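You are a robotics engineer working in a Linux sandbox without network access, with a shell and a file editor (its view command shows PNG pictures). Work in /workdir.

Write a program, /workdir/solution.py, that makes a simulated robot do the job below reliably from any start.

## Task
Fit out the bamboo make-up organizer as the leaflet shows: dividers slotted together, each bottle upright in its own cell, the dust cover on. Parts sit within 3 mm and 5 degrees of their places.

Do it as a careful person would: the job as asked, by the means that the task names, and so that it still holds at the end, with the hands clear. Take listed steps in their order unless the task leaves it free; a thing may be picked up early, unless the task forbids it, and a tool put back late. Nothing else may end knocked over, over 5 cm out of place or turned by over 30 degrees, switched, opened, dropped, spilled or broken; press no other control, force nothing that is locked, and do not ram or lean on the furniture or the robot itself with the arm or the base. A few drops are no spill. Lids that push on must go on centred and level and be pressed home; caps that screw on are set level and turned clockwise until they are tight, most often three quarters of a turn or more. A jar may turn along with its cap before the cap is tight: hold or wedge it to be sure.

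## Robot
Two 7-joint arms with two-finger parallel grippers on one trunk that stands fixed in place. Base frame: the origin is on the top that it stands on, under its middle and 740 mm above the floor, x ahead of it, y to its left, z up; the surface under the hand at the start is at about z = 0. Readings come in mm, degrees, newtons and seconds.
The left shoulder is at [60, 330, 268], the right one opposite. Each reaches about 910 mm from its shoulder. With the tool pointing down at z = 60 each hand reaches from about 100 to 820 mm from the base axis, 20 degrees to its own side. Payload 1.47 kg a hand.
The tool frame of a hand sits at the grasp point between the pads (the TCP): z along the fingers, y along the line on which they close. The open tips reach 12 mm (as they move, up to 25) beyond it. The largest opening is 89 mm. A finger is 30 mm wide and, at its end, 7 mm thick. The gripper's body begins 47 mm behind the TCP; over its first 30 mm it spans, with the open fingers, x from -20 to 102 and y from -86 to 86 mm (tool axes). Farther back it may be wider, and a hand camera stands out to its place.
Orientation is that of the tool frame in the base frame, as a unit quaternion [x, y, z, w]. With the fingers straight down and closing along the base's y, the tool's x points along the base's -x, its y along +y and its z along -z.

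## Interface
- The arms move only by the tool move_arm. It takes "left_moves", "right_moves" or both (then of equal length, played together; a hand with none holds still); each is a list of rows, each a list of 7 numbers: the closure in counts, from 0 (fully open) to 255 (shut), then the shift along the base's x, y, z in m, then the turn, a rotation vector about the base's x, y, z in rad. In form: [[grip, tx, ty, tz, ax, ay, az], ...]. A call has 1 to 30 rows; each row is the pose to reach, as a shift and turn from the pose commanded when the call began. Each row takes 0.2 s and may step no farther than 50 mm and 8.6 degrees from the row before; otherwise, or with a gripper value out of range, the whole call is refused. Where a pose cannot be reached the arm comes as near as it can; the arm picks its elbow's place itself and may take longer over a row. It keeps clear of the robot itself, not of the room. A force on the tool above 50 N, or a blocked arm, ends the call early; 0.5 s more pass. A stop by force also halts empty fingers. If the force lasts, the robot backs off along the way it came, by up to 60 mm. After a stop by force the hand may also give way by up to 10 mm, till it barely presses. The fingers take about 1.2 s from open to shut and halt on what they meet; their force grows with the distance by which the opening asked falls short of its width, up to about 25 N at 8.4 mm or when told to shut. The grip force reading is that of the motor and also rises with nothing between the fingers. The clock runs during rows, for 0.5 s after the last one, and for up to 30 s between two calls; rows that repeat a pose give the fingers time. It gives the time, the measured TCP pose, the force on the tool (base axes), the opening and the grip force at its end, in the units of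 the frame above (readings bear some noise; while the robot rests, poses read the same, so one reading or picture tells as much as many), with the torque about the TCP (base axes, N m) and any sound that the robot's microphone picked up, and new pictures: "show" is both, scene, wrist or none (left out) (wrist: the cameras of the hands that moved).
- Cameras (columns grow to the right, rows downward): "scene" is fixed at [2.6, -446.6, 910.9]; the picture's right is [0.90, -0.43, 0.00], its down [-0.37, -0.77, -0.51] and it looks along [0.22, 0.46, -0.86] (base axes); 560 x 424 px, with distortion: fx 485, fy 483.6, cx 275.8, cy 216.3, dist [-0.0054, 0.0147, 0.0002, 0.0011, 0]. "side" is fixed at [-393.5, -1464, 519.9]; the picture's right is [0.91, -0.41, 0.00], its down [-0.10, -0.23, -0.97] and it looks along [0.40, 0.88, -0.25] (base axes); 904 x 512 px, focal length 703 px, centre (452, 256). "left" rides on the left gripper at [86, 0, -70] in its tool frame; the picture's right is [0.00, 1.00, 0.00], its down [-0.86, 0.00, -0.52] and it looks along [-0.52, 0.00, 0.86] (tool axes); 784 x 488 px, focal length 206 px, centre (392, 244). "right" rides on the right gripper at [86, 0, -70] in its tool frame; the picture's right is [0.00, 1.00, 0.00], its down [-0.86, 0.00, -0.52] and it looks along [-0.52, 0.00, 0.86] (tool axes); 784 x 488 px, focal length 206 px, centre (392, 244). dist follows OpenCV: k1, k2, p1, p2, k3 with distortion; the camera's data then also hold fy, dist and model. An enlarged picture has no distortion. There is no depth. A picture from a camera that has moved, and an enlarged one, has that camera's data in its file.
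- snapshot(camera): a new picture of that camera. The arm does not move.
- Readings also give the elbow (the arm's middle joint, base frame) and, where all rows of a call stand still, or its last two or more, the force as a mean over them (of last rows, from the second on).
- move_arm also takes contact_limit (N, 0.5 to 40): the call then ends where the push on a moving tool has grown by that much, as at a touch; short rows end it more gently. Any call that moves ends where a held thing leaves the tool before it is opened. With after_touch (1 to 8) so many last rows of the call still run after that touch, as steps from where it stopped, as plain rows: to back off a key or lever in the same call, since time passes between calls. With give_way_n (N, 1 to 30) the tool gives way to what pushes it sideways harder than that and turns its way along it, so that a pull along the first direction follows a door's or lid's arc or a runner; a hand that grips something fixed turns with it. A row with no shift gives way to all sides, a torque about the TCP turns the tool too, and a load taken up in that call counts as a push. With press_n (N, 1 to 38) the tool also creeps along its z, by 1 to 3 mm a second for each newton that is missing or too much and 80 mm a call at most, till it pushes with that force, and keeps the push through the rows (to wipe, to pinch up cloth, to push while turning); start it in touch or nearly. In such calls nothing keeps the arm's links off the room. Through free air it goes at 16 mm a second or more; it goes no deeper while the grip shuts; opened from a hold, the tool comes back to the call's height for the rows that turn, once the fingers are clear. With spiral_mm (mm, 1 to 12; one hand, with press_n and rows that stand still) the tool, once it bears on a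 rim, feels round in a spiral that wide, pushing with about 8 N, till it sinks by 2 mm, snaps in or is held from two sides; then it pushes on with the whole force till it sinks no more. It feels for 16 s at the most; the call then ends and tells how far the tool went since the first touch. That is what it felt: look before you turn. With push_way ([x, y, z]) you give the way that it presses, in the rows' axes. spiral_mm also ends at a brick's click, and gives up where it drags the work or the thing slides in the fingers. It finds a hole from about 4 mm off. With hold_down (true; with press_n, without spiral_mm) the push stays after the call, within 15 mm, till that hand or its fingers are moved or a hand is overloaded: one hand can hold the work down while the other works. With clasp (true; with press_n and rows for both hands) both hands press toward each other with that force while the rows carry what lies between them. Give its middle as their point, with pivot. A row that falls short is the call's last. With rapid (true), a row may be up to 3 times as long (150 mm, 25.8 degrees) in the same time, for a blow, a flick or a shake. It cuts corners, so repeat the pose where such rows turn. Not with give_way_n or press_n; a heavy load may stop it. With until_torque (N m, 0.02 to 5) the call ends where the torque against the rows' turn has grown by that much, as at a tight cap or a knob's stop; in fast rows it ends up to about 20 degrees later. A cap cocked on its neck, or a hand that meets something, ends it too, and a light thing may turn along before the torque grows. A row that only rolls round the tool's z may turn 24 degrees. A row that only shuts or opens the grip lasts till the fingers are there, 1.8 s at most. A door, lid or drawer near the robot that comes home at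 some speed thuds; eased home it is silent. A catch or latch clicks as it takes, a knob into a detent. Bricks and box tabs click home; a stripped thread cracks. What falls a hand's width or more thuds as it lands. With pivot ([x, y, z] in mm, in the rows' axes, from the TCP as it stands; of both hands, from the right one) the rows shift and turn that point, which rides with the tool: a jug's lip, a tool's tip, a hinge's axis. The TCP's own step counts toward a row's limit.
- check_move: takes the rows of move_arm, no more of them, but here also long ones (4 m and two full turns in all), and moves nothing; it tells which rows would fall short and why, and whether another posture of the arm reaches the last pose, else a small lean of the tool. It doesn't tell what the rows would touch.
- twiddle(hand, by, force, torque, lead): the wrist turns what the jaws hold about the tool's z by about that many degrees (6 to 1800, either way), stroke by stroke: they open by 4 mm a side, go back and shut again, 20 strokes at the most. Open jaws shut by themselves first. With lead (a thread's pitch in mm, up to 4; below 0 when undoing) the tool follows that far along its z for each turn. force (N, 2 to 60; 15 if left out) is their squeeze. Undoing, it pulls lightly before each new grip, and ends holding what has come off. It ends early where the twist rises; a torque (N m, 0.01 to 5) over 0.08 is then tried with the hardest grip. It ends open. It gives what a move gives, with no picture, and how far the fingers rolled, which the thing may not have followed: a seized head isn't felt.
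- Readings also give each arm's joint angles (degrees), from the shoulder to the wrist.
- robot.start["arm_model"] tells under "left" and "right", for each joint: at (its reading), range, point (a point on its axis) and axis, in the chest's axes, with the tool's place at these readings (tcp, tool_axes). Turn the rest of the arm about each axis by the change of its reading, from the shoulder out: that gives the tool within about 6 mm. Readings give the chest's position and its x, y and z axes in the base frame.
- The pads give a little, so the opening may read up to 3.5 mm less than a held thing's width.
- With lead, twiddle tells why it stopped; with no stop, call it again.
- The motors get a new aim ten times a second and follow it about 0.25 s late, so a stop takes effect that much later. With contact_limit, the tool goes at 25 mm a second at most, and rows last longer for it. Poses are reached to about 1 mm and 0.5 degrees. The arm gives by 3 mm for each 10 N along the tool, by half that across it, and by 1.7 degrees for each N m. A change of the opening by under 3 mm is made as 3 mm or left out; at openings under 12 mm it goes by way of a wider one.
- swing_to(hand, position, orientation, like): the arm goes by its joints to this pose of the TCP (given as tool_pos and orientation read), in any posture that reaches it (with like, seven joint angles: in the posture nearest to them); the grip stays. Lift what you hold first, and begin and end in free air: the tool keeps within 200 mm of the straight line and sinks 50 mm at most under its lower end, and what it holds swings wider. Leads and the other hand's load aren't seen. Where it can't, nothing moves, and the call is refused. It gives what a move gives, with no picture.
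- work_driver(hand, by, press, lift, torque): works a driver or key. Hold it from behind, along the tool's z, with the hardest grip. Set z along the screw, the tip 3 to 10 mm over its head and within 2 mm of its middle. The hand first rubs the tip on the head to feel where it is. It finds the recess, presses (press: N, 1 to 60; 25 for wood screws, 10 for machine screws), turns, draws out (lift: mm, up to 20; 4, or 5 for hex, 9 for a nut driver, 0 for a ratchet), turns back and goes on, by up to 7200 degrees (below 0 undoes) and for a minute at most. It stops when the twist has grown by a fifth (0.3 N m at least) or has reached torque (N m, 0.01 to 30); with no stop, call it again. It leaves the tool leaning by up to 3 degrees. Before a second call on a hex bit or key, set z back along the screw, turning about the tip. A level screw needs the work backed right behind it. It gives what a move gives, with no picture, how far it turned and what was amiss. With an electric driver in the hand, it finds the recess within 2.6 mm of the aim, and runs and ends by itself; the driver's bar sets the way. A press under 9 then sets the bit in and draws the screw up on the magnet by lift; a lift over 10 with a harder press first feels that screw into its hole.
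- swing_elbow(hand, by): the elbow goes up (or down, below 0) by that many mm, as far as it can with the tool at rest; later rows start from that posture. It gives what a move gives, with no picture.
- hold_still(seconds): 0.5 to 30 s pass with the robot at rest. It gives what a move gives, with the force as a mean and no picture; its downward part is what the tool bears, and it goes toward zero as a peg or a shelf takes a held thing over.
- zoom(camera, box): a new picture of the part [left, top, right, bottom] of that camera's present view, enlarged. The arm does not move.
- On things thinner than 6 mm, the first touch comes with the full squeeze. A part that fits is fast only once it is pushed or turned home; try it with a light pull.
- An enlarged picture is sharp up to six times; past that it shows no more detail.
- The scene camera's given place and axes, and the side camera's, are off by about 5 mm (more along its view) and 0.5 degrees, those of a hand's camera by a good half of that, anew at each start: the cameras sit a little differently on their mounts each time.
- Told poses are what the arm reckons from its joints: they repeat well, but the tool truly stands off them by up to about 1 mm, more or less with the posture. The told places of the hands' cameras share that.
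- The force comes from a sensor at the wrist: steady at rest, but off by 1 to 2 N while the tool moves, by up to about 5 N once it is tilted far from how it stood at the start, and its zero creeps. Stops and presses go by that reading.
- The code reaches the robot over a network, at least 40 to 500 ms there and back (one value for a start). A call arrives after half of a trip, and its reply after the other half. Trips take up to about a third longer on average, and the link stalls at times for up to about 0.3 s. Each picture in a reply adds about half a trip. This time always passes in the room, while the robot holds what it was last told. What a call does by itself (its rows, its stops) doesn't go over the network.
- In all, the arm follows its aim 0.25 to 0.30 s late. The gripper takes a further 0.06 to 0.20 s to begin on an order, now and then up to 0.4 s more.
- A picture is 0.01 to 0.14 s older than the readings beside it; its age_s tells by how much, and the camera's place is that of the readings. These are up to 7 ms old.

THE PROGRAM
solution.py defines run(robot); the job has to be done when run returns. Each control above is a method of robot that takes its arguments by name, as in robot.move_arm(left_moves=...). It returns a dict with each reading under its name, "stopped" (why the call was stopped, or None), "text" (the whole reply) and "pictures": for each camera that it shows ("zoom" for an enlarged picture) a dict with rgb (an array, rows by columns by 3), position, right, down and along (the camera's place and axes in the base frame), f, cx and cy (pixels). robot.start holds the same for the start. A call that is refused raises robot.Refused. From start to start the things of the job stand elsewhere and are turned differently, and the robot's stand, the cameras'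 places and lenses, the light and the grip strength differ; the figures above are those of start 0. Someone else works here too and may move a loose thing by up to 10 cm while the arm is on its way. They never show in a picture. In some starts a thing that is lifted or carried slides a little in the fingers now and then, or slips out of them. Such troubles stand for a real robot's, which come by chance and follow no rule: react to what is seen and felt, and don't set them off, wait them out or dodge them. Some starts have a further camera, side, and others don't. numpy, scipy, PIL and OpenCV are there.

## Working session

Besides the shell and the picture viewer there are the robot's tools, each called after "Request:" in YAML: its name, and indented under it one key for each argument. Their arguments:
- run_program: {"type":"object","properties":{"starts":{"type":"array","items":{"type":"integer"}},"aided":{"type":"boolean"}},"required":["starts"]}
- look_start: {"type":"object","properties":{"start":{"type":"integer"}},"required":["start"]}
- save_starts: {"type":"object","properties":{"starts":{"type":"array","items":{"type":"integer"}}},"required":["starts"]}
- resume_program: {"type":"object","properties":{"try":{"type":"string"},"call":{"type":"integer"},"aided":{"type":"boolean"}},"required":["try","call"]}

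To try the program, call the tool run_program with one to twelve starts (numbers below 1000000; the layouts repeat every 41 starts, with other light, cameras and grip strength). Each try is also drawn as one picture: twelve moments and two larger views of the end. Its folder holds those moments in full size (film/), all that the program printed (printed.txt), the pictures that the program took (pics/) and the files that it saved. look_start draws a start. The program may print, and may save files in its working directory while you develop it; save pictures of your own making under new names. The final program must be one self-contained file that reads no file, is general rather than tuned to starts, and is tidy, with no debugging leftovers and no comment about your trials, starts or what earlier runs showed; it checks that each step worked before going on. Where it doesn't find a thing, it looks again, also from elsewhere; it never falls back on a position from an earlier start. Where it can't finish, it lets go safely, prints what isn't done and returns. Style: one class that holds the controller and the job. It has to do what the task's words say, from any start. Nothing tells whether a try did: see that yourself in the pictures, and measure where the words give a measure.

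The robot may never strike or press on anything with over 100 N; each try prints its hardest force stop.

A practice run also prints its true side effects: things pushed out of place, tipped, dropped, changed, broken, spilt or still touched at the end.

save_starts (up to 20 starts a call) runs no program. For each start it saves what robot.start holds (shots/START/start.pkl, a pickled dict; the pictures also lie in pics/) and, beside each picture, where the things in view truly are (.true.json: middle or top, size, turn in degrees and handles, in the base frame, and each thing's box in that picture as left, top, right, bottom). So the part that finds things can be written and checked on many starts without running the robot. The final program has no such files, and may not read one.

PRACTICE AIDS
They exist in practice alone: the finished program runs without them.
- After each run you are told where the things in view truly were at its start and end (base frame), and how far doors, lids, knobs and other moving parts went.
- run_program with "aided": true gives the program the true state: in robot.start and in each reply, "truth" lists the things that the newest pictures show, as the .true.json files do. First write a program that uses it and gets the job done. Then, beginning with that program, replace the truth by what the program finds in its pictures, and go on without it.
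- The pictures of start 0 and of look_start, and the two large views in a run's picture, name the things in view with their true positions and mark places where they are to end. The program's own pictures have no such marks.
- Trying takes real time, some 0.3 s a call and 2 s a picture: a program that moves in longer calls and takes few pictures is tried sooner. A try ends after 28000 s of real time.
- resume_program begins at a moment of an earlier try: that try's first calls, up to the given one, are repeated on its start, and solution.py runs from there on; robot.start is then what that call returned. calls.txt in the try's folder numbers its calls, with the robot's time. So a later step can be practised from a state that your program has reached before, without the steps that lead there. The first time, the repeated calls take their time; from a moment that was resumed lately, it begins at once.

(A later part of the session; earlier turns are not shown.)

```bash
cd /workdir && cat dev/src/c_vision.py
```

```text
# ---------------------------------------------------------------- pictures

# How far a thing on the table, or a camera on its hand, may plausibly shift and turn in a fit.
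ON_TABLE = (8, 8, 0, 0, 0, 8)
MOUNT_PLAY = (3, 3, 3, 0.5, 0.5, 0.5)


def eye_of(view):
    return view.told @ view.mount.pose


def project(view, points):
    """Pixel places and depths of points in the base frame."""
    local = carry(inv(eye_of(view)), points)
    depth = np.maximum(local[..., 2], 1.0)
    return view.centre + view.focal * local[..., :2] / depth[..., None], depth


def cached(view, key, make):
    if key not in view.cache:
        view.cache[key] = make()
    return view.cache[key]


def colours(view, octave):
    if octave == 0:
        return cached(view, 0, lambda: cv2.GaussianBlur(view.rgb.astype(np.float32), (0, 0), 0.8))
    return cached(view, octave, lambda: cv2.pyrDown(colours(view, octave - 1)))


def slopes(view, octave):
    """The colour gradient's products xx, xy and yy."""
    def make():
        gx, gy = (cv2.Sobel(colours(view, octave), cv2.CV_32F, *d, scale=1 / 8) for d in ((1, 0), (0, 1)))
        return np.dstack([(gx * gx).mean(2), (gx * gy).mean(2), (gy * gy).mean(2)])
    return cached(view, ('slopes', octave), make)


def likeness(view, paint):
    """For each pixel, from 0 to 1, how well it matches the paint."""
    def tones():
        light, a, b = cv2.split(cv2.cvtColor(colours(view, 0) / 255, cv2.COLOR_RGB2Lab))
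        return np.degrees(np.arctan2(b, a)), 100 * np.hypot(a, b) / (light + 16), light

    def make():
        match = np.float32(1)
        for tone, (low, high), soft in zip(cached(view, 'tones', tones), PAINTS[paint], (7, 8, 10)):
            match = match * np.clip(1 - np.maximum(low - tone, tone - high) / soft, 0, 1)
        return match
    return cached(view, paint, make)


def uncovered(view):
    """1 where the picture is free of the camera's own hand, else 0."""
    def make():
        mask = np.zeros(view.rgb.shape[:2], np.float32)
        mask[2:-2, 2:-2] = 1
        boxes = hand_blocks(view.opening)
        for low, high in [((-38, -55, -58), (38, 55, -47)), *boxes[4:]]:
            pixels, _ = project(view, carry(view.tool, block(*zip(np.subtract(low, 0.7), np.add(high, 0.7)))))
            cv2.fillConvexPoly(mask, cv2.convexHull(pixels.clip(-2e4, 2e4).round().astype(np.int32)), 0)
        return mask
    return cached(view, 'uncovered', make)


def sample(image, pixels, octave=0):
    """The image's values at the pixel places, which may have any leading shape."""
    spots = pixels.reshape(-1, 2) / 2 ** octave
    count = len(spots)
    spots = np.vstack([spots, np.zeros((1024 - count % 1024, 2))]).clip(-9e3, 9e3).astype(np.float32)
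    values = cv2.remap(image, spots.reshape(-1, 1024, 2), None, cv2.INTER_LINEAR)
    return values.reshape(len(spots), -1)[:count].reshape(pixels.shape[:-1] + image.shape[2:])


def in_sight(view, points, others, body=None):
    """Which points nothing hides; the edge of the picture and the hand are left to `uncovered`."""
    eye, seen = eye_of(view)[:3, 3], np.ones(len(points), bool)
    for other, grow in [(o, 1.0) for o in others] + [(body, -0.15)] * (body is not None):
        seen[seen] = ~blocked(points[seen], eye, other, grow)
    return seen


def outline(view, body, others):
    """Places, directions, lengths and line flags of the body's silhouette and crease samples in sight."""
    edges = body.shape.edges
    rays = carry(inv(body.pose), eye_of(view)[:3, 3]) - edges[:, :3]
    one, two = (edges[:, 6:9] * rays).sum(1), (edges[:, 9:12] * rays).sum(1)
    crease = (edges[:, 6:9] * edges[:, 9:12]).sum(1) < 0.5
    edges = edges[(one * two < 0) | (crease & (one > 0))]
    points = carry(body.pose, edges[:, :3])
    seen = in_sight(view, points, others, body)
    return points[seen], edges[seen, 3:6] @ body.pose[:3, :3].T, edges[seen, 12], edges[seen, 13] > 0


def skin_in_sight(view, body, others):
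    """Places and paints of some skin samples that face the camera."""
    points = carry(body.pose, body.shape.skin[:, :3])
    rays = eye_of(view)[:3, 3] - points
    facing = ((body.shape.skin[:, 3:] @ body.pose[:3, :3].T) * rays).sum(1) / norm(rays, axis=1)
    picks = np.flatnonzero((facing > 0.3) & np.isin(body.shape.paints, list(PAINTS)))
    picks = picks[::1 + len(picks) // 150]
    picks = picks[in_sight(view, points[picks], others, body)]
    return points[picks], body.shape.paints[picks]


def across(view, points, directions):
    """Pixel places, depths and unit normals in the picture of edge samples."""
    pixels, depth = project(view, points)
    along = project(view, points + directions)[0] - pixels
    along /= np.maximum(norm(along, axis=-1, keepdims=True), 1e-9)
    return pixels, depth, along[..., ::-1] * (-1, 1)


def octave_for(view, depth, size):
    """The octave of the picture in which a pixel spans about so many mm."""
    return int(np.clip(np.round(np.log2(size * view.focal / np.median(depth))), 0, 5))


def rate_shifts(body, shifts, views, others, step):
    """For each shift of the body, from 0 to 1, how well edges and colours in the views bear it out."""
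    edge_sum = edge_count = paint_sum = paint_count = 1e-6
    for view in views:
        samples = outline(view, body, others)
        points, directions, lengths, lines = (s[::1 + len(s) // 160] for s in samples)
        if len(points) < 5:
            continue
        pixels, depth, normals = across(view, points + shifts[:, None], directions)
        octave = octave_for(view, depth, step / 2)
        xx, xy, yy = np.moveaxis(sample(slopes(view, octave), pixels, octave), -1, 0)
        over = np.maximum(xx * normals[..., 0] ** 2 + 2 * xy * normals.prod(-1) + yy * normals[..., 1] ** 2, 0)
        strength = np.maximum(np.sqrt(over) - np.sqrt(np.maximum(xx + yy - over, 0)), 0)
        if lines.any():
            octave = octave_for(view, depth, 1.2)
            left, mid, right = (sample(colours(view, octave), pixels + k * 2 ** octave * normals, octave).mean(-1)
                                for k in (-2, 0, 2))
            strength = np.where(lines, 2 * np.maximum(mid - np.maximum(left, right), 0), strength)
        weight = sample(uncovered(view), pixels) * lengths / lengths.sum()
        edge_sum = edge_sum + (weight * strength / (strength + 4)).sum(1)
        edge_count = edge_count + weight.sum(1)
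        points, paints = skin_in_sight(view, body, others)
        for paint in set(paints):
            pixels, _ = project(view, points[paints == paint] + shifts[:, None])
            weight = sample(uncovered(view), pixels) / len(points)
            paint_sum = paint_sum + (weight * sample(likeness(view, paint), pixels)).sum(1)
            paint_count = paint_count + weight.sum(1)
    floor = np.full(len(shifts), 0.6)
    return 0.7 * edge_sum / np.maximum(edge_count, floor) + 0.3 * paint_sum / np.maximum(paint_count, floor)


def search(form, poses, views, others, shifts, step):
    """Each pose at the best of the shifts, which lie a step apart, as (rating, pose), the best first."""
    found = []
    for pose in poses:
        ratings = rate_shifts(Record(shape=form, pose=pose), shifts, views, others, step)
        found.append((ratings.max(), frame(shifts[ratings.argmax()]) @ pose))
    return sorted(found, key=first_of, reverse=True)


def nearest_edges(view, pixels, normals, depth, reach, lines):
    """Offset along the normal, in pixels, and strength of the clearest step, or bright line, within the reach."""
    octave = octave_for(view, depth, 1.2 if lines else reach / 4)
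    scale = 2 ** octave
    width = np.maximum(reach * view.focal / depth / scale, 1.2)[:, None]
    steps = np.arange(-np.ceil(width.max()) - 3, np.ceil(width.max()) + 3.1, 0.5)
    line = pixels[:, None] + scale * steps[:, None] * normals[:, None]
    along = scale * normals[:, None, ::-1] * (1, -1)
    profile = sum(sample(colours(view, octave), line + k * along, octave) for k in (-1.5, -0.5, 0.5, 1.5)) / 4
    if lines:
        grey = profile.mean(2)
        answer = np.maximum(grey[:, 4:-4] - np.maximum(grey[:, :-8], grey[:, 8:]), 0)
    else:
        answer = norm(profile[:, 5:-3] - profile[:, 3:-5], axis=2) / np.sqrt(3)
    before, here, after, steps = answer[:, :-2], answer[:, 1:-1], answer[:, 2:], steps[5:-5]
    peaks = np.where((here >= before) & (here > after), here, 0)
    best = np.arange(len(pixels)), (np.sqrt(peaks) * np.exp(-0.5 * (steps / width) ** 2)).argmax(1)
    bend = np.minimum(before[best] - 2 * here[best] + after[best], -1e-6)
    return scale * (steps[best[1]] + 0.25 * np.clip((before[best] - after[best]) / bend, -2, 2)), peaks[best]


def fit(body, views, others, freedom, reach=4.0, axes=np.eye(3), mount=None):
    """Moves the body till its edges lie on those in the views, and tells which share of them then does.

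    The freedom gives how far it may plausibly shift along and turn about the axes. With a mount, the place of
    the camera on its hand is fitted too.
    """
    spread = np.maximum(np.r_[freedom, MOUNT_PLAY if mount else ()], 1e-5)
    moved, share = np.zeros(len(spread)), 0.0
    for near in np.geomspace(reach, 0.5, 7):
        pivot = frame(carry(body.pose, body.shape.middle), axes)
        rows, misses, weights, met, total = [], [], [], 0.0, 0.0
        for view in views:
            samples = outline(view, body, others)
            inside = sample(uncovered(view), project(view, samples[0])[0]) > 0.99
            points, directions, lengths, lines = (s[inside] for s in samples)
            if len(points) < 5:
                continue
            pixels, depth, normals = across(view, points, directions)
            offset, strength = nearest_edges(view, pixels, normals, depth, near, False)
            if lines.any():
                offset, strength = np.where(lines, nearest_edges(view, pixels, normals, depth, near, True),
                                            (offset, strength))
            eye, grain = eye_of(view), depth / view.focal
            push = np.c_[normals, -(normals * (pixels - view.centre)).sum(1) / view.focal] @ eye[:3, :3].T
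            row = [sign * np.c_[push @ at[:3, :3], np.radians(np.cross(points - at[:3, 3], push)) @ at[:3, :3]]
                   for sign, at in [(1, pivot)] + [(-1, eye)] * bool(mount)]
            miss, slack = offset * grain, np.maximum(near, 1.2 * grain)
            rows.append(np.hstack(row))
            misses.append(miss)
            weights.append(lengths / 5 * strength / (strength + 4) / (1 + (2 * miss / slack) ** 2) ** 2
                           / (0.04 + (0.4 * grain) ** 2))
            met += lengths[(abs(miss) < 1.3 * slack) & (strength > 1.5)].sum()
            total += lengths.sum()
        if total < 30:
            return 0.0
        rows, misses, weights = np.vstack(rows), np.hstack(misses), np.hstack(weights)
        change = np.linalg.solve(rows.T @ (rows * weights[:, None]) + np.diag(spread ** -2),
                                 rows.T @ (weights * misses) - moved / spread ** 2)
        moved += change
        body.pose = pivot @ twist(change[:6]) @ inv(pivot) @ body.pose
        if mount:
            mount.pose = mount.pose @ twist(change[6:])
        share = met / total
    return share


def paint_map(paint, grid, views, others):
    """The mean likeness to the paint at points, over the views that cover them."""
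    total, seen = np.zeros(len(grid), np.float32), np.zeros(len(grid), np.float32)
    for view in views:
        pixels, depth = project(view, grid)
        weight = sample(uncovered(view), pixels) * (depth < 700)
        match = weight * sample(likeness(view, paint), pixels)
        hits = np.flatnonzero(match > 0.05)
        match[hits] *= in_sight(view, grid[hits], others)
        total, seen = total + match, seen + weight
    return total / np.maximum(seen, 1)


def table_outline(views):
    """The convex outline of the table top."""
    xs, ys = np.arange(-300, 900, 10), np.arange(-800, 800, 10)
    grid = block(xs, ys, [0])
    match = sum(paint_map(paint, grid, views, []) for paint in ('grey', 'slate'))
    mask = (match > 0.7).reshape(len(xs), len(ys)).astype(np.uint8)
    _, labels = cv2.connectedComponents(cv2.morphologyEx(mask, cv2.MORPH_OPEN, np.ones((5, 5))))
    top = labels.ravel() == 1 + np.bincount(labels.ravel(), minlength=2)[1:].argmax()
    return ConvexHull(grid[top, :2]).equations


def within(outline_planes, points, margin):
    return (points[..., :2] @ outline_planes[:, :2].T + outline_planes[:, 2]).max(-1) < -margin


def colour_spots(paint, height, radius, views, others, table, count):
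    """The likeliest places on the table for a patch of this paint, seen at this height."""
    pitch = max(4.0, radius / 5)
    xs, ys = np.arange(-200, 800, pitch), np.arange(-750, 750, pitch)
    grid = block(xs, ys, [height])
    mean = (paint_map(paint, grid, views, others) * within(table, grid, 35)).reshape(len(xs), len(ys))
    near, far = (cv2.GaussianBlur(mean, (0, 0), k * radius / pitch) for k in (0.6, 1.5))
    patch, spots = (near - far).ravel(), []
    while len(spots) < count and patch.max() > 0.02:
        spots.append(grid[patch.argmax(), :2])
        patch[norm(grid[:, :2] - spots[-1], axis=1) < 1.6 * radius] = 0
    return spots


def best_views(views, place, others, count=3):
    """The views that show the surroundings of a place most fully and finely."""
    points, rated = place + block((-20, 20), (-20, 20), (0, 25)), []
    for view in views:
        pixels, depth = project(view, points)
        share = (sample(uncovered(view), pixels) * in_sight(view, points, others)).mean()
        if share > 0.3:
            rated.append((share ** 2 * min(view.focal / depth.mean(), 2), view))
    return [view for _, view in sorted(rated, key=first_of, reverse=True)[:count]]


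def rating(body, views, others, step=2.5):
    return float(rate_shifts(body, np.zeros((1, 3)), views, others, step)[0])


def best_fit(form, guesses, views, others, shifts, step, freedom, axes=np.eye(3)):
    """The best of the poses guessed for a shape, shifted and refined, as (rating, pose)."""
    best = 0.0, guesses[0]
    for _, pose in search(form, guesses, views, others, shifts, step)[:3]:
        body = Record(shape=form, pose=pose)
        fit(body, views, others, freedom, 1.3 * step, axes)
        best = max(best, (rating(body, views, others, min(step, 2.5)), body.pose), key=first_of)
    return best



def fit_mount(body, views, others, mount):
    """Fits a camera's mount along with the pose of a thing on the table; tells which share of its edges is met.

    Each view is first matched alone, since the mount may be off by as much as lies between parallel edges.
    """
    start, corners, seen = body.pose, body.shape.corners, []
    guesses = [start @ level(0, 0, yaw, z) for yaw in (-1.5, 0, 1.5) for z in (-8, -4, 0, 4, 8)]
    for view in views:
        _, pose = best_fit(body.shape, guesses, [view], others, disc(16, 1.5), 1.5, (8, 8, 4, 0, 0, 8))
        seen.append(project(view, carry(pose, corners)))

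    def misses(unknown):
        mount.pose, body.pose = twist(unknown[:6]), start @ level(*unknown[6:])
        gaps = [(project(view, carry(body.pose, corners))[0] - pixels) * depth[:, None] / view.focal
                for view, (pixels, depth) in zip(views, seen)]
        return np.r_[np.ravel(gaps), unknown[:6] / MOUNT_PLAY]

    misses(least_squares(misses, np.zeros(9), loss='soft_l1').x)
    return fit(body, views, others, ON_TABLE, 2.5, mount=mount)
```

```bash
cd /workdir && cat dev/src/d_control.py
```

```text
# ---------------------------------------------------------------- the robot and its job

ROW_SHIFT, ROW_TURN = 35.0, 8.0
CARRY_HEIGHT = 100.0
OPEN = 88.0
MAX_SPAN = 635.0


class OrganizerJob:
    def __init__(self, robot):
        self.robot = robot
        self.hands = [Record(name=name, side=side, shoulder=np.array([60.0, 330.0 * side, 268.0]), opening=OPEN,
                             mount=Record(pose=np.eye(4)), load=None, parked=False)
                      for name, side in (('left', 1), ('right', -1))]
        self.note(robot.start)
        for hand in self.hands:
            first = self.view_from(hand, robot.start['pictures'][hand.name])
            hand.camera = Record(pose=inv(hand.tool) @ first.told, focal=first.focal, centre=first.centre,
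                                 size=np.array(first.rgb.shape[1::-1]))
        self.fixtures = [Record(shape=POST, pose=np.eye(4))]
        self.fixtures += [Record(shape=PILLAR, pose=frame(hand.shoulder * (1, 1, 0))) for hand in self.hands]
        self.leaflet = Record(shape=LEAFLET, pose=None)
        self.tray = Record(name='tray', shape=TRAY, pose=None, last_seen=None)
        self.holder = Record(shape=HOLDER, pose=None)
        self.table = None
        self.parts = self.list_parts()

    @staticmethod
    def list_parts():
        """The parts in the leaflet's order, with their seats in the tray's frame.

        A part is pinched, `width` across, with the fingertips `tip` above its foot, at one of the `spots` along it.
        """
        def part(name, kind, paint, form, seat, period, width, tip, spots=(0,), rack_row=None):
            return Record(name=name, kind=kind, paint=paint, shape=form, seat=seat, period=period, width=width,
                          tip=tip, spots=spots, rack_row=rack_row, pose=None, last_seen=None, in_tray=False,
                          done=False)

        parts = [part(f'long divider {n + 1}', 'divider', 'walnut', LONG, level(x, 0, 90, FLOOR), 180, 5, 13,
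                      (0, -46, 46, -55, 55), RACK_ROWS[1 - n]) for n, x in enumerate(LONG_SLOTS)]
        parts += [part(f'short divider {n + 1}', 'divider', 'maple', SHORT, level(0, y, 0, FLOOR), 360, 5, 13,
                       (-8, 41), RACK_ROWS[3 - n]) for n, y in enumerate(SHORT_SLOTS)]
        for kind, x, period, width, tip in (('foundation', -49, 180, 19, 54), ('lacquer', -8, 180, 16, 52),
                                            ('serum', 41, 0, 20, 51.5)):
            parts += [part(f'{paint} {kind}', kind, paint, bottle_shape(kind, paint), level(x, y, 0, FLOOR), period,
                           width, tip) for paint, y in zip(COLOURS[kind], CELL_ROWS)]
        return parts + [part('dust cover', 'cover', 'wood', COVER, level(0, 0, 0, FLOOR), 180, 24, 90)]

    # ------------------------------------------------------------ moving

    def note(self, reading):
        """Takes in what the robot tells about its hands."""
        self.reading = reading
        for hand in self.hands:
            place, turn, force, hand.gap, hand.joints = (reading[f'{hand.name}_{key}'] for key in (
                'tool_pos', 'orientation', 'contact_force', 'opening', 'joint angles'))
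            hand.tool, hand.force = frame(place, Rotation.from_quat(turn).as_matrix()), np.array(force, float)
            if hand.load:
                hand.load.pose = hand.tool @ hand.hold

    @staticmethod
    def rows(hand, poses):
        grip = int(np.interp(hand.opening, (0, 8.1, 15.9, 26.1, 46.8, 68.1, 88), (255, 230, 210, 180, 120, 60, 0)))
        return {hand.name + '_moves': [
            [grip, *((pose[:3, 3] - hand.tool[:3, 3]) / 1000).tolist(),
             *Rotation.from_matrix(pose[:3, :3] @ hand.tool[:3, :3].T).as_rotvec().tolist()] for pose in poses]}

    def play(self, hand, poses, **options):
        """Takes the hand through poses that lie a row apart; tells whether it got to the last, with its load."""
        hand.parked = False
        for first in range(0, len(poses), 20):
            batch = poses[first:first + 20]
            batch = self.line(hand.tool, batch[0]) + batch[1:]
            self.note(self.robot.move_arm(**self.rows(hand, batch), **options))
            if hand.load and not self.holds(hand, hand.load):
                self.lose(hand.load)
                hand.load = None
                return False
            off = untwist(inv(batch[-1]) @ hand.tool)
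            if self.reading['stopped'] or norm(off[:3]) > 8 or norm(off[3:]) > 3:
                return False
        return True

    @staticmethod
    def holds(hand, part):
        return -3.8 < hand.gap - part.width < 2

    def set_fingers(self, hand, opening):
        hand.opening = opening
        self.play(hand, [hand.tool] * 3)

    @staticmethod
    def line(start, end, stride=ROW_SHIFT):
        shift, turn = end[:3, 3] - start[:3, 3], untwist(end @ inv(start))[3:]
        count = int(np.ceil(max(norm(shift) / stride, norm(turn) / ROW_TURN, 1.001) - 0.01))
        return [frame(start[:3, 3] + t * shift, twist(np.r_[0, 0, 0, t * turn])[:3, :3] @ start[:3, :3])
                for t in np.arange(1, count + 1) / count]

    def slide(self, hand, end, stride=ROW_SHIFT):
        return self.play(hand, self.line(hand.tool, end, stride) + [end] * 2)

    def feel(self, hand, end, limit=4):
        """Goes straight and slowly toward a pose; tells whether the tool met nothing on the way."""
        return self.play(hand, self.line(hand.tool, end, 5) + [end], contact_limit=limit)

    def settle(self, hand, end, within=0.4):
        """Works off what the arm is short of a pose close by."""
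        for _ in range(4):
            off = untwist(inv(end) @ hand.tool)
            if norm(off[:3]) < within and norm(off[3:]) < within / 2:
                break
            if not self.play(hand, [end @ twist(0.25 * off)] * 3):
                return False
        return True

    @staticmethod
    def roll(hand, tool):
        """How far the camera is turned from pointing away from the shoulder; the last joint ends at about 180."""
        angle = wrap(heading_of(tool) - bearing(wrist_of(tool) - hand.shoulder))
        if tool is hand.tool:
            joint = hand.side * hand.joints[6]
            return joint + wrap(angle - joint)
        return angle

    def strain(self, hand, tool):
        """Grows as the arm nears the ends of its range; infinite beyond them."""
        span, roll = norm(wrist_of(tool) - hand.shoulder), abs(self.roll(hand, tool))
        if not 150 < span < MAX_SPAN or roll > 160:
            return np.inf
        return (roll / 110) ** 4 + (max(span - 480, 0) / 80) ** 2 + (max(260 - span, 0) / 50) ** 2

    def sweep(self, hand, start, end, bulge, first_roll):
        """Poses along a line, or an arc if it bulges sideways, with the wrist rolling the way that it can."""
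        a, b = start[:3, 3], end[:3, 3]
        side = np.cross((0, 0, 1), b - a) * bulge
        leans = [inv(spin('z', heading_of(tool))) @ frame((0, 0, 0), tool[:3, :3]) for tool in (start, end)]
        lean = untwist(leans[1] @ inv(leans[0]))

        def place(t):
            return a + t * (b - a) + 4 * t * (1 - t) * side

        bearings = [bearing(p - hand.shoulder) for p in (wrist_of(start), *map(place, (0.25, 0.5, 0.75)), wrist_of(end))]
        turn = wrap(np.diff(bearings)).sum() + self.roll(hand, end) - first_roll
        count = int(np.ceil(max(np.hypot(norm(b - a), 4 * norm(side)) / ROW_SHIFT,
                                (abs(turn) + norm(lean)) / ROW_TURN, 1e-6)))
        return [frame(place(t)) @ spin('z', heading_of(start) + t * turn) @ twist(t * lean) @ leans[0]
                for t in np.arange(1, count + 1) / count]

    def things(self, *but):
        """All whose place is known, except those named."""
        bodies = [self.leaflet, *self.fixtures, self.tray, self.holder, *self.parts]
        return [b for b in bodies if b.pose is not None and not any(b is other for other in but)]

    def cloud(self, *but):
        return np.vstack([carry(body.pose, body.shape.cloud) for body in self.things(*but)])

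    def room(self, tool, opening, cloud, load=None):
        """The least distance from the hand, and from a load given as (shape, hold), to anything else."""
        boxes = hand_blocks(opening)
        corners = carry(tool, boxes[:, np.array(list(itertools.product((0, 1), repeat=3))), range(3)].reshape(-1, 3))
        gaps = [corners[:, 2].min() + 3, WALL_BEHIND_LEAFLET - carry(inv(self.leaflet.pose), corners)[:, 1].max()]
        for pose, solids in [(tool, boxes)] + ([(tool @ load[1], load[0].box[None])] if load else []):
            local = carry(inv(pose), cloud)
            near = ((local > solids[:, 0].min(0) - 25) & (local < solids[:, 1].max(0) + 25)).all(1)
            gaps.append(gap_to(solids, local[near]))
        return min(gaps)

    def routes(self, hand, start, end, opening, cloud, load=None):
        """Clear ways that rise, cross and sink, as poses a row apart; first those short and well off the shoulder."""
        lowest, options = max(start[2, 3], end[2, 3]), []
        for extra, bulge in itertools.product((0, 30, 70, 130, 200), (0, 0.2, -0.2, 0.45, -0.45)):
            up, over = (raised(tool, lowest + extra - tool[2, 3]) for tool in (start, end))
            way = self.sweep(hand, up, over, bulge, self.roll(hand, start))
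            wrists = np.array([wrist_of(tool) for tool in way]) - hand.shoulder
            if norm(wrists, axis=1).max() < MAX_SPAN:
                cost = extra / 50 + 3 * abs(bulge) + max(300 - norm(wrists[:, :2], axis=1).min(), 0) / 40
                options.append((cost, self.line(start, up) + way + self.line(over, end)))
        ends = min(self.room(tool, opening, cloud, load) for tool in (start, end))
        tight = []
        for _, way in sorted(options, key=first_of):
            room = min(self.room(tool, opening, cloud, load) for tool in way)
            if room >= min(18, ends - 1):
                yield way + [end]
            elif room >= 8:
                tight.append(way + [end])
        yield from tight

    def in_reach(self, hand, poses):
        return 'fall short' not in self.robot.check_move(**self.rows(hand, thinned(poses, 30)))['text']

    def make_way_for(self, hand):
        for other in self.hands:
            if other is not hand:
                self.park(other)

    def travel(self, hand, end, opening=None):
        """Takes the hand to a pose through free air; tells whether it got there."""
        self.make_way_for(hand)
        return self.cross(hand, end, opening)

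    def cross(self, hand, end, opening=None):
        load = hand.load and (hand.load.shape, hand.hold)
        width = hand.load.width if hand.load else max(hand.opening, opening or 0)
        for again in (False, True):
            if again and not self.raise_elbow(hand):
                break
            for way in itertools.islice(self.routes(hand, hand.tool, end, width, self.cloud(hand.load), load), 3):
                if self.in_reach(hand, way):
                    hand.opening = hand.opening if opening is None or hand.load else opening
                    return self.play(hand, way)
        return False

    def raise_elbow(self, hand):
        """Tells whether the elbow moved."""
        before = self.reading[hand.name + '_elbow']
        self.note(self.robot.swing_elbow(hand=hand.name, by=300))
        return norm(np.subtract(self.reading[hand.name + '_elbow'], before)) > 15

    def park(self, hand):
        """Takes an empty hand out to its own side, where it is in nobody's way."""
        for angle in () if hand.parked or hand.load else (80, 100, 120, 60, 30):
            place = hand.shoulder + 340 * unit(hand.side * angle)
            spot = frame((*place[:2], 220)) @ pointing_down(hand.side * angle)
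            if self.room(spot, OPEN, self.cloud()) > 20 and self.cross(hand, spot):
                self.raise_elbow(hand)
                hand.parked = True
                return

    # ------------------------------------------------------------ looking

    def view_from(self, hand, picture):
        axes = Rotation.from_matrix(np.array([picture['right'], picture['down'], picture['along']]).T).as_matrix()
        return Record(rgb=picture['rgb'], told=frame(picture['position'], axes), mount=hand.mount, focal=picture['f'],
                      centre=np.array([picture['cx'], picture['cy']]) - 0.5, tool=hand.tool,
                      opening=hand.gap, cache={})

    def look(self, hand, *bodies, margin=25):
        """A picture from the hand's camera, enlarged to the bodies or else to what lies clear of the fingers."""
        camera = hand.camera
        low, high = camera.size * (0.2, 0), camera.size * (0.8, 0.6)
        if bodies:
            points = np.vstack([carry(body.pose, body.shape.edges[::3, :3]) for body in bodies])
            points = points[:, None] + block((-margin, margin), (-margin, margin), [0])
            local = carry(inv(hand.tool @ camera.pose @ hand.mount.pose), points.reshape(-1, 3))
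            pixels = camera.centre + camera.focal * local[:, :2] / np.maximum(local[:, 2:], 20)
            low = pixels.min(0).clip(0, camera.size * 0.7 - 80)
            high = pixels.max(0).clip(low + 80, camera.size * (1, 0.7))
        reply = self.robot.zoom(camera=hand.name, box=[int(v) for v in (*low, *high)])
        return self.view_from(hand, reply['pictures']['zoom'])

    def look_down_at(self, hand, place, height, rolls):
        """Brings the camera over a place, with the first wrist roll that can be reached."""
        for roll in rolls:
            heading = bearing(np.asarray(place) - hand.shoulder[:2]) + roll
            tool = frame((*(place - (86 - 0.2 * (height + 40)) * unit(heading)[:2]), height)) @ pointing_down(heading)
            if self.strain(hand, tool) < np.inf and self.room(tool, OPEN, self.cloud()) > 15 \
                    and self.travel(hand, tool, OPEN):
                return True
        return False
```

```bash
cd /workdir && cat dev/src/e_find.py
```

```text
    # ------------------------------------------------------------ finding things

    def find_leaflet(self, views):
        facing = [level(*(620 * unit(angle))[:2], angle - 90 + yaw)
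                  for angle in (-30, -10, 10, 30) for yaw in range(-60, 61, 5)]
        score, pose = max((search(SHEET, [pose @ spin('z', yaw) for yaw in (-2, 0, 2)], views, [], disc(18, 6), 6)[0]
                           for _, pose in search(SHEET, facing, views, [], disc(150, 15), 15)[:5]), key=first_of)
        sheet = Record(shape=SHEET, pose=pose)
        fit(sheet, views, [], (20, 20, 0, 0, 0, 5), 8)
        self.leaflet.pose = sheet.pose if score > 0.6 else None
        return score > 0.6

    def survey(self):
        """Pictures of the whole work area from above."""
        views = []
        for hand in self.hands:
            for x, y, heading in ((330, 330, 0), (270, 300, 90), (240, 0, -90), (200, 130, -140)):
                tool = frame((x, y * hand.side, 320)) @ pointing_down(heading * hand.side)
                if self.room(tool, OPEN, self.cloud()) > 15 and self.travel(hand, tool, OPEN):
                    views.append(self.look(hand))
        return views

    @staticmethod
    def match(form, guesses, views, others, span, step):
        """The best of the poses guessed for a thing that rests on something level, as (rating, pose)."""
        views = best_views(views, carry(guesses[0], form.middle), others) or views[-1:]
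        return best_fit(form, guesses, views, others, disc(span, step), step, ON_TABLE)

    def spot(self, form, paint, height, radius, stances, span, step, views, others):
        """The pose of a shape near any patch of its paint, in one of the stances, or None."""
        found = [self.match(form, [level(*place) @ stance for stance in stances], views, others, span, step)
                 for place in colour_spots(paint, height, radius, views, others, self.table, 5 if radius < 30 else 2)]
        score, pose = max(found, key=first_of, default=(0, None))
        self.say('spot', paint, np.array([f[0] for f in found]))
        return pose if score > 0.5 else None

    def contents(self):
        return [part for part in self.parts if part.in_tray]

    def move_tray(self, pose):
        for part in self.contents():
            part.pose = pose @ inv(self.tray.pose) @ part.pose
        self.tray.pose = pose

    def find_tray(self, views):
        """Finds the tray; if it was seen before, it is taken to have turned by less than a right angle."""
        others = self.things(self.tray, *self.contents())
        pose = self.spot(TRAY, 'wood', 30, 70, [spin('z', yaw) for yaw in range(0, 180, 6)], 30, 5, views, others)
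        if pose is None:
            return False
        if self.tray.pose is not None and abs(wrap(yaw_of(pose) - yaw_of(self.tray.pose))) > 90:
            pose = pose @ spin('z', 180)
        self.move_tray(pose)
        return True

    def calibrate(self, hand, earlier):
        """Learns how the camera sits on the hand by looking at the tray from all round; gives those views."""
        views, others = [], self.things(self.tray)
        for height, rolls in ((215, (-115, -95, -75)), (160, (-40, -20, -60)), (215, (40, 60, 20)),
                              (160, (115, 95, 75))):
            if self.look_down_at(hand, self.tray.pose[:2, 3], height, rolls):
                views.append(self.look(hand, self.tray))
        far = best_views([view for view in earlier if view.mount is hand.mount], self.tray.pose[:3, 3], others)
        if len(views) >= 3:
            share = fit_mount(self.tray, views + far, others, hand.mount)
            self.say('calibrate', hand.name, len(views), len(far), share, untwist(hand.mount.pose))
            if share > 0.85:
                return views
        hand.mount.pose = np.eye(4)
        return None

    def racked(self):
        return [part for part in self.parts if part.rack_row is not None]

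    def move_holder(self, pose):
        self.holder.pose = pose
        for part in self.racked():
            part.pose = pose @ frame((0, part.rack_row, FLOOR))

    def find(self, part, views):
        """Looks for a part all over the views, and tells whether it is there."""
        if part.rack_row is not None:
            rack = self.racked()
            middle = np.mean([p.rack_row for p in rack if p.paint == part.paint])
            stances = [spin('z', yaw) @ frame((0, -middle, 0)) for yaw in range(0, 360, 6)]
            pose = self.spot(rack_shape(rack), part.paint, 30, 45, stances, 35, 5, views,
                             self.things(self.holder, *rack))
            if pose is not None:
                self.move_holder(pose)
            return pose is not None
        others = self.things(part)
        if part.kind == 'cover':
            pose = self.spot(KNOB, 'wood', 104, 12, [np.eye(4)], 12, 2, views, others)
            if pose is not None:
                _, pose = self.match(COVER, [pose @ spin('z', yaw) for yaw in range(0, 180, 2)], views, others, 2, 2)
        else:
            stances = [spin('z', yaw) for yaw in range(0, part.period or 1, 20)]
            pose = self.spot(part.shape, part.paint, 25, 18, stances, 12, 3, views, others)
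        if pose is not None:
            part.pose = pose
        return pose is not None

    def look_around(self, seek, place=None):
        """Takes ever more pictures, first near a place, till `seek` finds what it wants in them."""
        views = []
        hands = [hand for hand in self.hands if hand.load] or sorted(self.hands, key=lambda hand: hand.parked)
        stops = [(hand, place, 260, rolls) for hand in hands if place is not None
                 for rolls in ((0, 40, -40, 80), (90, -90, 110, -110))]
        stops += [(hand, np.array([x, y * hand.side]), 300, (0, 60, -60, 110, -110))
                  for hand in hands for x, y in itertools.product((60, 260, 460), (130, 420))]
        for stop in stops:
            if self.look_down_at(*stop):
                views.append(self.look(stop[0]))
                if seek(views[-2:]):
                    return True
        return seek(views)

    def lose(self, part):
        """Forgets where a part is, and with a racked one where its rack is."""
        for lost in [part] if part.rack_row is None else self.racked() + [self.holder]:
            lost.last_seen, lost.pose, lost.in_tray, lost.done = lost.pose[:2, 3], None, False, False

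    def locate(self, views=()):
        """Finds all the parts whose place is not known; those of clearest colour first."""
        order = sorted(self.parts, key=lambda part: part.paint in ('beige', 'brown', 'cream', 'wood'))
        for part in order if views else ():
            if part.pose is None:
                self.find(part, views)
        for part in order:
            if part.pose is None and not self.look_around(lambda more: self.find(part, more), part.last_seen):
                raise RuntimeError(f'the {part.name} was not found')

    def take_stock(self):
        """Finds everything, and calibrates both cameras on the way."""
        views = [self.view_from(hand, self.robot.start['pictures'][hand.name]) for hand in self.hands]
        while not self.find_leaflet(views):
            if len(views) > 4:
                raise RuntimeError('the leaflet was not found, so the free room is unknown')
            for hand in self.hands:
                self.slide(hand, raised(hand.tool, 70))
                views.append(self.view_from(hand, self.robot.snapshot(camera=hand.name)['pictures'][hand.name]))
        for hand in self.hands:
            self.slide(hand, raised(hand.tool, max(320 - hand.tool[2, 3], 0)))
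        views += self.survey()
        self.table = table_outline(views)
        if not (self.find_tray(views) or self.look_around(self.find_tray)):
            raise RuntimeError('the tray was not found')
        for hand in self.hands[::-1]:
            close = self.calibrate(hand, views) or (self.look_around(self.find_tray, self.tray.pose[:2, 3])
                                                    and self.calibrate(hand, []))
            if not close:
                raise RuntimeError(f'the {hand.name} camera could not be calibrated')
            views += close
        ways = [self.tray.pose, self.tray.pose @ spin('z', 180)]
        self.tray.pose = max(ways, key=lambda pose: rating(Record(shape=RIBS, pose=pose), close, [self.tray]))
        self.locate(views)

    def recheck_tray(self, hand):
        """Refines the tray's pose from a close view; tells whether it is still there."""
        view, others = self.look(hand, self.tray, margin=8), self.things(self.tray)
        score, pose = self.match(TRAY, [self.tray.pose], [view], others, 3, 1.5)
        seen = Record(shape=TRAY, pose=pose)
        share = fit(seen, [view], others, ON_TABLE, 1)
        self.say('tray', score, share, untwist(inv(self.tray.pose) @ seen.pose)[[0, 1, 5]])
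        if share > 0.75:
            self.move_tray(seen.pose)
        return share > 0.75

    def recheck(self, part, view):
        """Refines the pose of a part at rest from a close view; tells whether it is still there."""
        if part.rack_row is not None:
            form, body, others = rack_shape(self.racked()), self.holder, self.things(self.holder, *self.racked())
        else:
            form, body, others = part.shape, part, self.things(part)
        yaws = {'serum': (0,), 'cover': range(-6, 7, 2), 'divider': (-3, 0, 3)}.get(part.kind, (-12, 0, 12))
        score, pose = self.match(form, [body.pose @ spin('z', yaw) for yaw in yaws], [view], others, 9, 1.5)
        self.say('recheck', part.name, score, untwist(inv(body.pose) @ pose)[[0, 1, 5]])
        if score < 0.45:
            self.lose(part)
        elif body is self.holder:
            self.move_holder(pose)
        else:
            part.pose = pose
        return part.pose is not None
```

```bash
cd /workdir && cat dev/src/f_job.py dev/debug.py dev/build.py
```

```text
    # ------------------------------------------------------------ planning a transfer

    @staticmethod
    def pinches(part):
        """The ways to pinch an upright part, as (cost, tool pose in the part's frame)."""
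        headings = (0, 180) if part.kind == 'divider' else range(0, 360, 15)
        for spot, heading, tilt in itertools.product(part.spots, headings, (0, -12, 12, -22, 22, -32)):
            tips = frame((spot, 0, part.tip + 15 * abs(np.sin(np.radians(tilt)))))
            yield (abs(tilt) / 5 + abs(spot) / 10,
                   tips @ pointing_down(heading, tilt) @ frame((0, 0, -tip_reach(part.width))))

    @staticmethod
    def jaws(part):
        """The opening with which the fingers go down round a part."""
        return part.width + (13 if part.kind == 'divider' else 16)

    @staticmethod
    def hover(tool, part):
        """The tool, drawn back along its own axis till its tips are clear of the part and of all bottles."""
        height = 135 if part.kind == 'cover' else 105
        return tool @ frame((0, 0, -max(height + 25 - tool[2, 3], 30) / -tool[2, 2]))

    def plans(self, part, goals):
        """Ways to take a part to one of the goals, the easiest first, with room for the hand at both ends."""
        queue, cloud = [], self.cloud(part)
        for hand, (cost, pinch) in itertools.product(self.hands, self.pinches(part)):
            take = Record(tool=part.pose @ pinch, opening=self.jaws(part), room=None)
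            cost += self.strain(hand, take.tool) + 0.3 * hand.parked
            for goal in goals if cost < np.inf else ():
                put = Record(tool=goal @ pinch, opening=part.width + 9, room=None)
                total = cost + self.strain(hand, put.tool) \
                    + abs(self.roll(hand, take.tool) - self.roll(hand, put.tool)) / 200
                if total < np.inf:
                    heapq.heappush(queue, (total, len(queue), Record(hand=hand, pinch=pinch, take=take, put=put,
                                                                    goal=goal)))
        while queue:
            cost, order, plan = heapq.heappop(queue)
            if plan.put.room is None:
                for end in (plan.take, plan.put):
                    if end.room is None:
                        way = [end.tool] + self.line(end.tool, self.hover(end.tool, part), 25)
                        end.room = min(self.room(tool, end.opening, cloud) for tool in way)
                heapq.heappush(queue, (cost + max(8 - min(plan.take.room, plan.put.room), 0) / 3, order, plan))
            elif min(plan.take.room, plan.put.room) > 2:
                yield plan

    def plan(self, part, goals):
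        """The easiest way to take the part to a goal that the arm can follow from end to end, with some slack."""
        def with_slack(tool):
            return [frame(tool[:3, 3], (spin('z', yaw) @ tool)[:3, :3]) for yaw in (7, -7, 0)]

        everything, cloud = self.cloud(), self.cloud(part)
        for plan in itertools.islice(self.plans(part, goals), 120):
            hand, take, put = plan.hand, plan.take.tool, plan.put.tool
            hover = self.hover(take, part)
            up, over = (raised(tool, CARRY_HEIGHT - foot[2, 3]) for tool, foot in ((take, part.pose), (put, plan.goal)))
            self.make_way_for(hand)
            there = next(self.routes(hand, hand.tool, hover, self.jaws(part), everything), None)
            there = there and thinned(there, 8) + with_slack(take)
            if not (there and self.in_reach(hand, there)):
                plan.take.room = 0
                continue
            back = next(self.routes(hand, up, over, part.width, cloud, (part.shape, inv(plan.pinch))), None)
            if back and self.in_reach(hand, there + [up] + thinned(back, 12) + with_slack(put)):
                self.say('plan', part.name, hand.name, 'spot', plan.pinch[0, 3], 'tilt',
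                         np.degrees(np.arcsin(plan.pinch[2, 0])), 'rolls', self.roll(hand, take),
                         self.roll(hand, put), 'room', plan.take.room, plan.put.room)
                return plan
        return None

    def seats(self, part):
        return [self.tray.pose @ part.seat @ spin('z', yaw) for yaw in range(0, 360, part.period or 45)]

    # ------------------------------------------------------------ picking and placing

    def pick(self, part, plan):
        """Looks at the part from above, then grips and lifts it; tells whether the hand now holds it."""
        hand, take = plan.hand, plan.take.tool
        for _ in range(3):
            if not self.travel(hand, self.hover(take, part), self.jaws(part)):
                return False
            seen = [self.holder, *self.racked()] if part.rack_row is not None else [part]
            if not self.recheck(part, self.look(hand, *seen)):
                return False
            change, take = untwist(inv(take) @ part.pose @ plan.pinch), part.pose @ plan.pinch
            if norm(change[:3]) < 5 and norm(change[3:]) < 5:
                break
        if self.room(take, self.jaws(part), self.cloud(part)) < 1:
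            return False
        hover = self.hover(take, part)
        if self.slide(hand, hover) and self.feel(hand, take) and self.settle(hand, take, 0.6):
            self.set_fingers(hand, 0)
            self.say('grip', hand.gap, np.array(hand.joints).round())
            if self.holds(hand, part):
                hand.load, hand.hold = part, inv(plan.pinch)
                part.rack_row, part.in_tray, part.done = None, False, False
                return self.slide(hand, raised(hand.tool, CARRY_HEIGHT - part.pose[2, 3]), 20)
        self.say('not gripped', self.reading['stopped'])
        self.set_fingers(hand, self.jaws(part))
        self.slide(hand, self.hover(hand.tool, part))
        return False

    def measure_load(self, hand, view):
        """Refines how the load sits in the fingers, in which it may have slid or swung."""
        part, axes = hand.load, hand.tool[:3, :3]
        steps, others = np.arange(-8, 13.0), self.things(part)
        thin = part.kind == 'divider'
        score, pose = best_fit(part.shape, [part.pose], [view], others, block(steps[4:13], [0], [0]) @ axes.T, 1,
                               (2, 0.7, 0.15, 0.3, 0.3, 0.5) if thin else (2, 0.7, 0.15, 0.5, 1, 4), axes)
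        swung = [hand.tool @ spin('y', angle) @ hand.hold for angle in (-10, -5, 0, 5, 10)]
        slid = best_fit(part.shape, swung, [view], others, block(steps[:17], [0], steps[5:]) @ axes.T, 1,
                        (2, 0.7, 2, 0.3, 2, 0.5) if thin else (2, 0.7, 2, 0.5, 3, 4), axes)
        self.say('  slid?', slid[0] - score, untwist(inv(hand.tool) @ slid[1] @ inv(hand.hold)))
        if slid[0] > score + 0.1 and not thin:
            score, pose = slid
        self.say('load', score, untwist(inv(hand.tool) @ pose @ inv(hand.hold)))
        if score > 0.35:
            part.pose, hand.hold = pose, inv(hand.tool) @ pose
        return score > 0.35

    def ease_down(self, hand, bottom):
        """Lowers the load in short steps, giving way sideways; tells whether it came to rest at the bottom."""
        rest, snags = hand.force, 0
        while hand.tool[2, 3] > bottom - 3 and snags < 5:
            push = hand.force - rest
            self.trace(hand, bottom, push)
            if push[2] > 2.5 and hand.tool[2, 3] < bottom + 1.5:
                return True
            snags += push[2] > 2.5
            aside = 0.22 * push[:2] * (norm(push[:2]) > 0.7)
            step = frame((*aside.clip(-0.7, 0.7), 0.3 if push[2] > 2.5 else -1.4))
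            if not self.play(hand, [step @ hand.tool] * 2):
                return False
        return snags < 5

    def release(self, hand):
        part, hand.load = hand.load, None
        self.set_fingers(hand, part.width + 9)
        self.slide(hand, self.hover(hand.tool, part), 20)

    def place(self, hand, seat):
        """Carries the load over a seat in the tray, takes aim from pictures and lowers it home."""
        part = hand.load

        def tool_at(height, back=0):
            tool = raised(self.tray.pose @ seat @ inv(hand.hold), height - FLOOR)
            return frame(-back * unit(heading_of(tool))) @ tool

        def take_aim():
            return self.recheck_tray(hand) and self.measure_load(hand, self.look(hand, part, margin=8))

        if not (self.travel(hand, tool_at(CARRY_HEIGHT)) and take_aim()):
            return False
        back = 12 if part.kind == 'divider' else 0
        if not (self.slide(hand, tool_at(CARRY_HEIGHT, back)) and self.feel(hand, tool_at(RIM + 9, back))
                and take_aim() and self.slide(hand, tool_at(RIM + 9))):
            return False
        entry = tool_at(RIM + 3 if part.kind in ('divider', 'cover') else FLOOR + 4)
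        if not (self.feel(hand, entry) and self.settle(hand, entry) and self.ease_down(hand, tool_at(FLOOR)[2, 3])):
            return False
        part.in_tray = True
        self.release(hand)
        return True

    def seated(self, part, view):
        """Whether the view shows the part well within its place."""
        seat = min(self.seats(part), key=lambda pose: norm(untwist(inv(pose) @ part.pose)[3:]))
        freedom = (1, 1, 2, 1, 2, 0.5) if part.kind == 'divider' else (3, 3, 1, 1, 1, 4)
        score, pose = best_fit(part.shape, [part.pose], [view], self.things(part), disc(3, 1), 1, freedom,
                               part.pose[:3, :3])
        off = untwist(inv(seat) @ pose)
        self.say('seated', score, off)
        part.pose = pose
        return score > 0.4 and norm(off[:3]) < 2.3 and norm(off[3:] * (1, 1, part.period > 0)) < 3.5

    def install(self, part):
        for _ in range(4):
            self.locate()
            plan = self.plan(part, self.seats(part))
            if plan is None:
                raise RuntimeError(f'no way was found to bring the {part.name} to its place')
            hand, seat = plan.hand, inv(self.tray.pose) @ plan.goal
            self.pick(part, plan)
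            for _ in range(3):
                if hand.load and not self.place(hand, seat) and hand.load:
                    self.say('NOT PLACED', self.reading['stopped'])
                    self.slide(hand, raised(hand.tool, CARRY_HEIGHT - part.pose[2, 3]), 20)
                    if not self.recheck_tray(hand):
                        self.say('TRAY LOST')
                        self.look_around(self.find_tray, self.tray.pose[:2, 3])
            if hand.load:
                raise RuntimeError('still held')
            if part.in_tray:
                self.recheck_tray(hand)
                self.seated(part, self.look(hand, part, margin=10))
                part.done = True
                return
        raise RuntimeError(f'the {part.name} would not go into its place')

    def say(self, *words):
        pass

    def run(self):
        try:
            self.take_stock()
            for part in self.parts:
                self.install(part)
        except (RuntimeError, self.robot.Refused) as trouble:
            print(f'Stopped: {trouble}. Not done:', ', '.join(part.name for part in self.parts if not part.done))
        for hand in self.hands:
            self.park(hand)


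def run(robot):
    OrganizerJob(robot).run()


# ================================================================ development hooks
import pickle, re, time, traceback
np.set_printoptions(precision=2, suppress=True, linewidth=200)
LOG = open('log.txt', 'w')


def true_pose(t, part):
    return level(*t['centre'][:2], t['yaw'], t['foot_top_z'][0])


def true_for(truth, part):
    word = {'divider': part.name.split()[0], 'cover': 'cover'}.get(part.kind, part.paint)
    kind = {'divider': 'divider', 'cover': 'cover'}.get(part.kind, part.kind)
    ts = [t for t in truth or () if word in t['name'] and kind in t['name']]
    at = part.pose[:3, 3] if part.pose is not None else np.zeros(3)
    return min(ts, key=lambda t: norm(np.array(t['centre']) - at), default=None)


class Dev(OrganizerJob):
    def __init__(self, robot):
        self.log, self.truth, self.t0, self.events = [], None, time.process_time(), []
        super().__init__(robot)

    def say(self, *words):
        line = ' '.join(['[%4.0f|c%d|v%d]' % (self.reading['time_s'], sum(self.robot.calls.values()), len(self.log) - 1),
                         *['%.2f' % w if isinstance(w, float) else str(w) for w in words]])
        print(line, file=LOG, flush=True)
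        if str(words[0]).isupper():
            self.events.append(line[:70])

    def view_from(self, hand, picture):
        v = super().view_from(hand, picture)
        if hasattr(self, 'parts'):
            self.log.append(dict(rgb=cv2.imencode('.png', v.rgb)[1], told=v.told, mount=hand.mount.pose.copy(), focal=v.focal, centre=v.centre,
                                 tool=v.tool, opening=v.opening, hand=hand.name, load=hand.load and hand.load.name,
                                 time=self.reading['time_s'], truth=self.truth, poses={
                                     b.name: b.pose.copy() for b in [self.tray, *self.parts] if b.pose is not None},
                                 racked=[p.name for p in self.racked()], table=self.table,
                                 leaflet=self.leaflet.pose, holder=self.holder.pose))
        return v

    def play(self, hand, poses, **options):
        load = hand.load
        ok = super().play(hand, poses, **options)
        if not ok:
            self.say('DROP' if load and not hand.load else 'SHORT', hand.name, self.reading['stopped'], untwist(inv(poses[-1]) @ hand.tool), hand.gap, hand.force)
        sound = [l for l in self.reading['text'].split('\n') if 'ound' in l or 'thud' in l or 'heard' in l]
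        if sound:
            self.say('SOUND', sound)
        return ok

    def lose(self, part):
        self.say('LOSE', part.name, part.pose[:3, 3], true_for(self.truth, part))
        super().lose(part)

    def trace(self, hand, bottom, push):
        self.steps = getattr(self, 'steps', []) + ['%.1f:%.1f,%.1f,%.1f' % (hand.tool[2, 3] - bottom, *(push[:2] @ hand.tool[:2, :2]), push[2])] * int(norm(push) > 1.3)

    def ease_down(self, hand, bottom):
        self.steps = []
        ok = super().ease_down(hand, bottom)
        self.say('ease', ok, 'left %.1f' % (hand.tool[2, 3] - bottom), ' '.join(self.steps))
        return ok

    def measure_load(self, hand, view):
        ok = super().measure_load(hand, view)
        t = true_for(self.truth, hand.load)
        if t:
            off = (np.array(t['centre']) - carry(hand.load.pose, hand.load.shape.middle)) @ hand.tool[:3, :3]
            self.say('  true load' if norm(off) < 3.5 else 'LOADOFF', off, 'yaw', wrap(t['yaw'] - yaw_of(hand.load.pose), 180), 'tilt', t['tilt'], 'gap', hand.gap)
        return ok

    def take_stock(self):
        super().take_stock()
        self.say('stock', {b.name: (*b.pose[:2, 3].round().astype(int).tolist(), round(yaw_of(b.pose))) for b in [self.tray, *self.parts]})

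    def verdict(self):
        tray = [t for t in self.truth or () if t['name'] == 'bamboo organizer']
        if not tray:
            return ''
        T, bad, worst = level(*tray[0]['centre'][:2], tray[0]['yaw']), [], [0, 0]
        for part in self.parts:
            keep, part.pose = part.pose, T @ part.seat
            t = true_for(self.truth, part)
            if t is None:
                bad.append(part.name + '?')
                continue
            off = untwist(inv(part.pose) @ true_pose(t, part))
            d, a = norm(off[:3]), max(abs(wrap(off[5], part.period)) if part.period else 0, t['tilt'])
            worst = [max(worst[0], d), max(worst[1], a)]
            if d > 3 or a > 5:
                bad.append(part.name)
        return 'worst %.1f mm %.0f deg; bad: %s' % (*worst, bad if len(bad) < 4 else len(bad))


class Tap:
    def __init__(self, robot):
        self._r, self.job, self.calls, self.last = robot, None, {}, None

    def __getattr__(self, name):
        f = getattr(self._r, name)
        if name in ('start', 'Refused'):
            return f

        def call(**kw):
            r = f(**kw)
            self.calls[name] = self.calls.get(name, 0) + 1
            if self.job is not None:
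                if r.get('truth'):
                    self.job.truth = r['truth']
                if name == 'check_move' and 'fall short' in r['text']:
                    text = re.sub(r'row [0-9, ]+ \(', '(', r['text']).replace('hand would fall short: ', '')[:105]
                    if text[:45] != self.last:
                        self.job.say('  check:', text.replace('\n', ' '))
                    self.last = text[:45]
            return r
        return call


def run(robot):
    tap = Tap(robot)
    job = tap.job = Dev(tap)
    try:
        job.run()
    except Exception:
        print(traceback.format_exc()[-600:])
    pickle.dump(job.log, open('log.pkl', 'wb'))
    job.say('end', job.verdict())
    print('\n'.join(job.events[:6]))
    print('END done', sum(p.done for p in job.parts), 'events', len(job.events), job.verdict(), 'cpu %.0f' % (time.process_time() - job.t0))
import sys,re; sys.path.insert(0,'/workdir/dev')
from load import source
s=source()
if 'final' in sys.argv:
    import ast
    lines=s.split('\n'); drop=set()
    for n in ast.walk(ast.parse(s)):
        if isinstance(n,ast.Expr) and isinstance(n.value,ast.Call) and getattr(n.value.func,'attr','')=='say': drop|=set(range(n.lineno-1,n.end_lineno))
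        if isinstance(n,ast.FunctionDef) and n.name=='say': drop|=set(range(n.lineno-1,n.end_lineno+1))
    s='\n'.join(l for i,l in enumerate(lines) if i not in drop)
    s=re.sub(r'\n{4,}','\n\n\n',s); s=re.sub(r'\n{3,}(    )',r'\n\n\1',s)
else:
    s+=open('/workdir/dev/debug.py').read()
    for extra in sys.argv[1:]: s+='\n'+open(extra).read()
compile(s,'solution.py','exec'); open('/workdir/solution.py','w').write(s); print(len(s.split('\n')),'lines')
```

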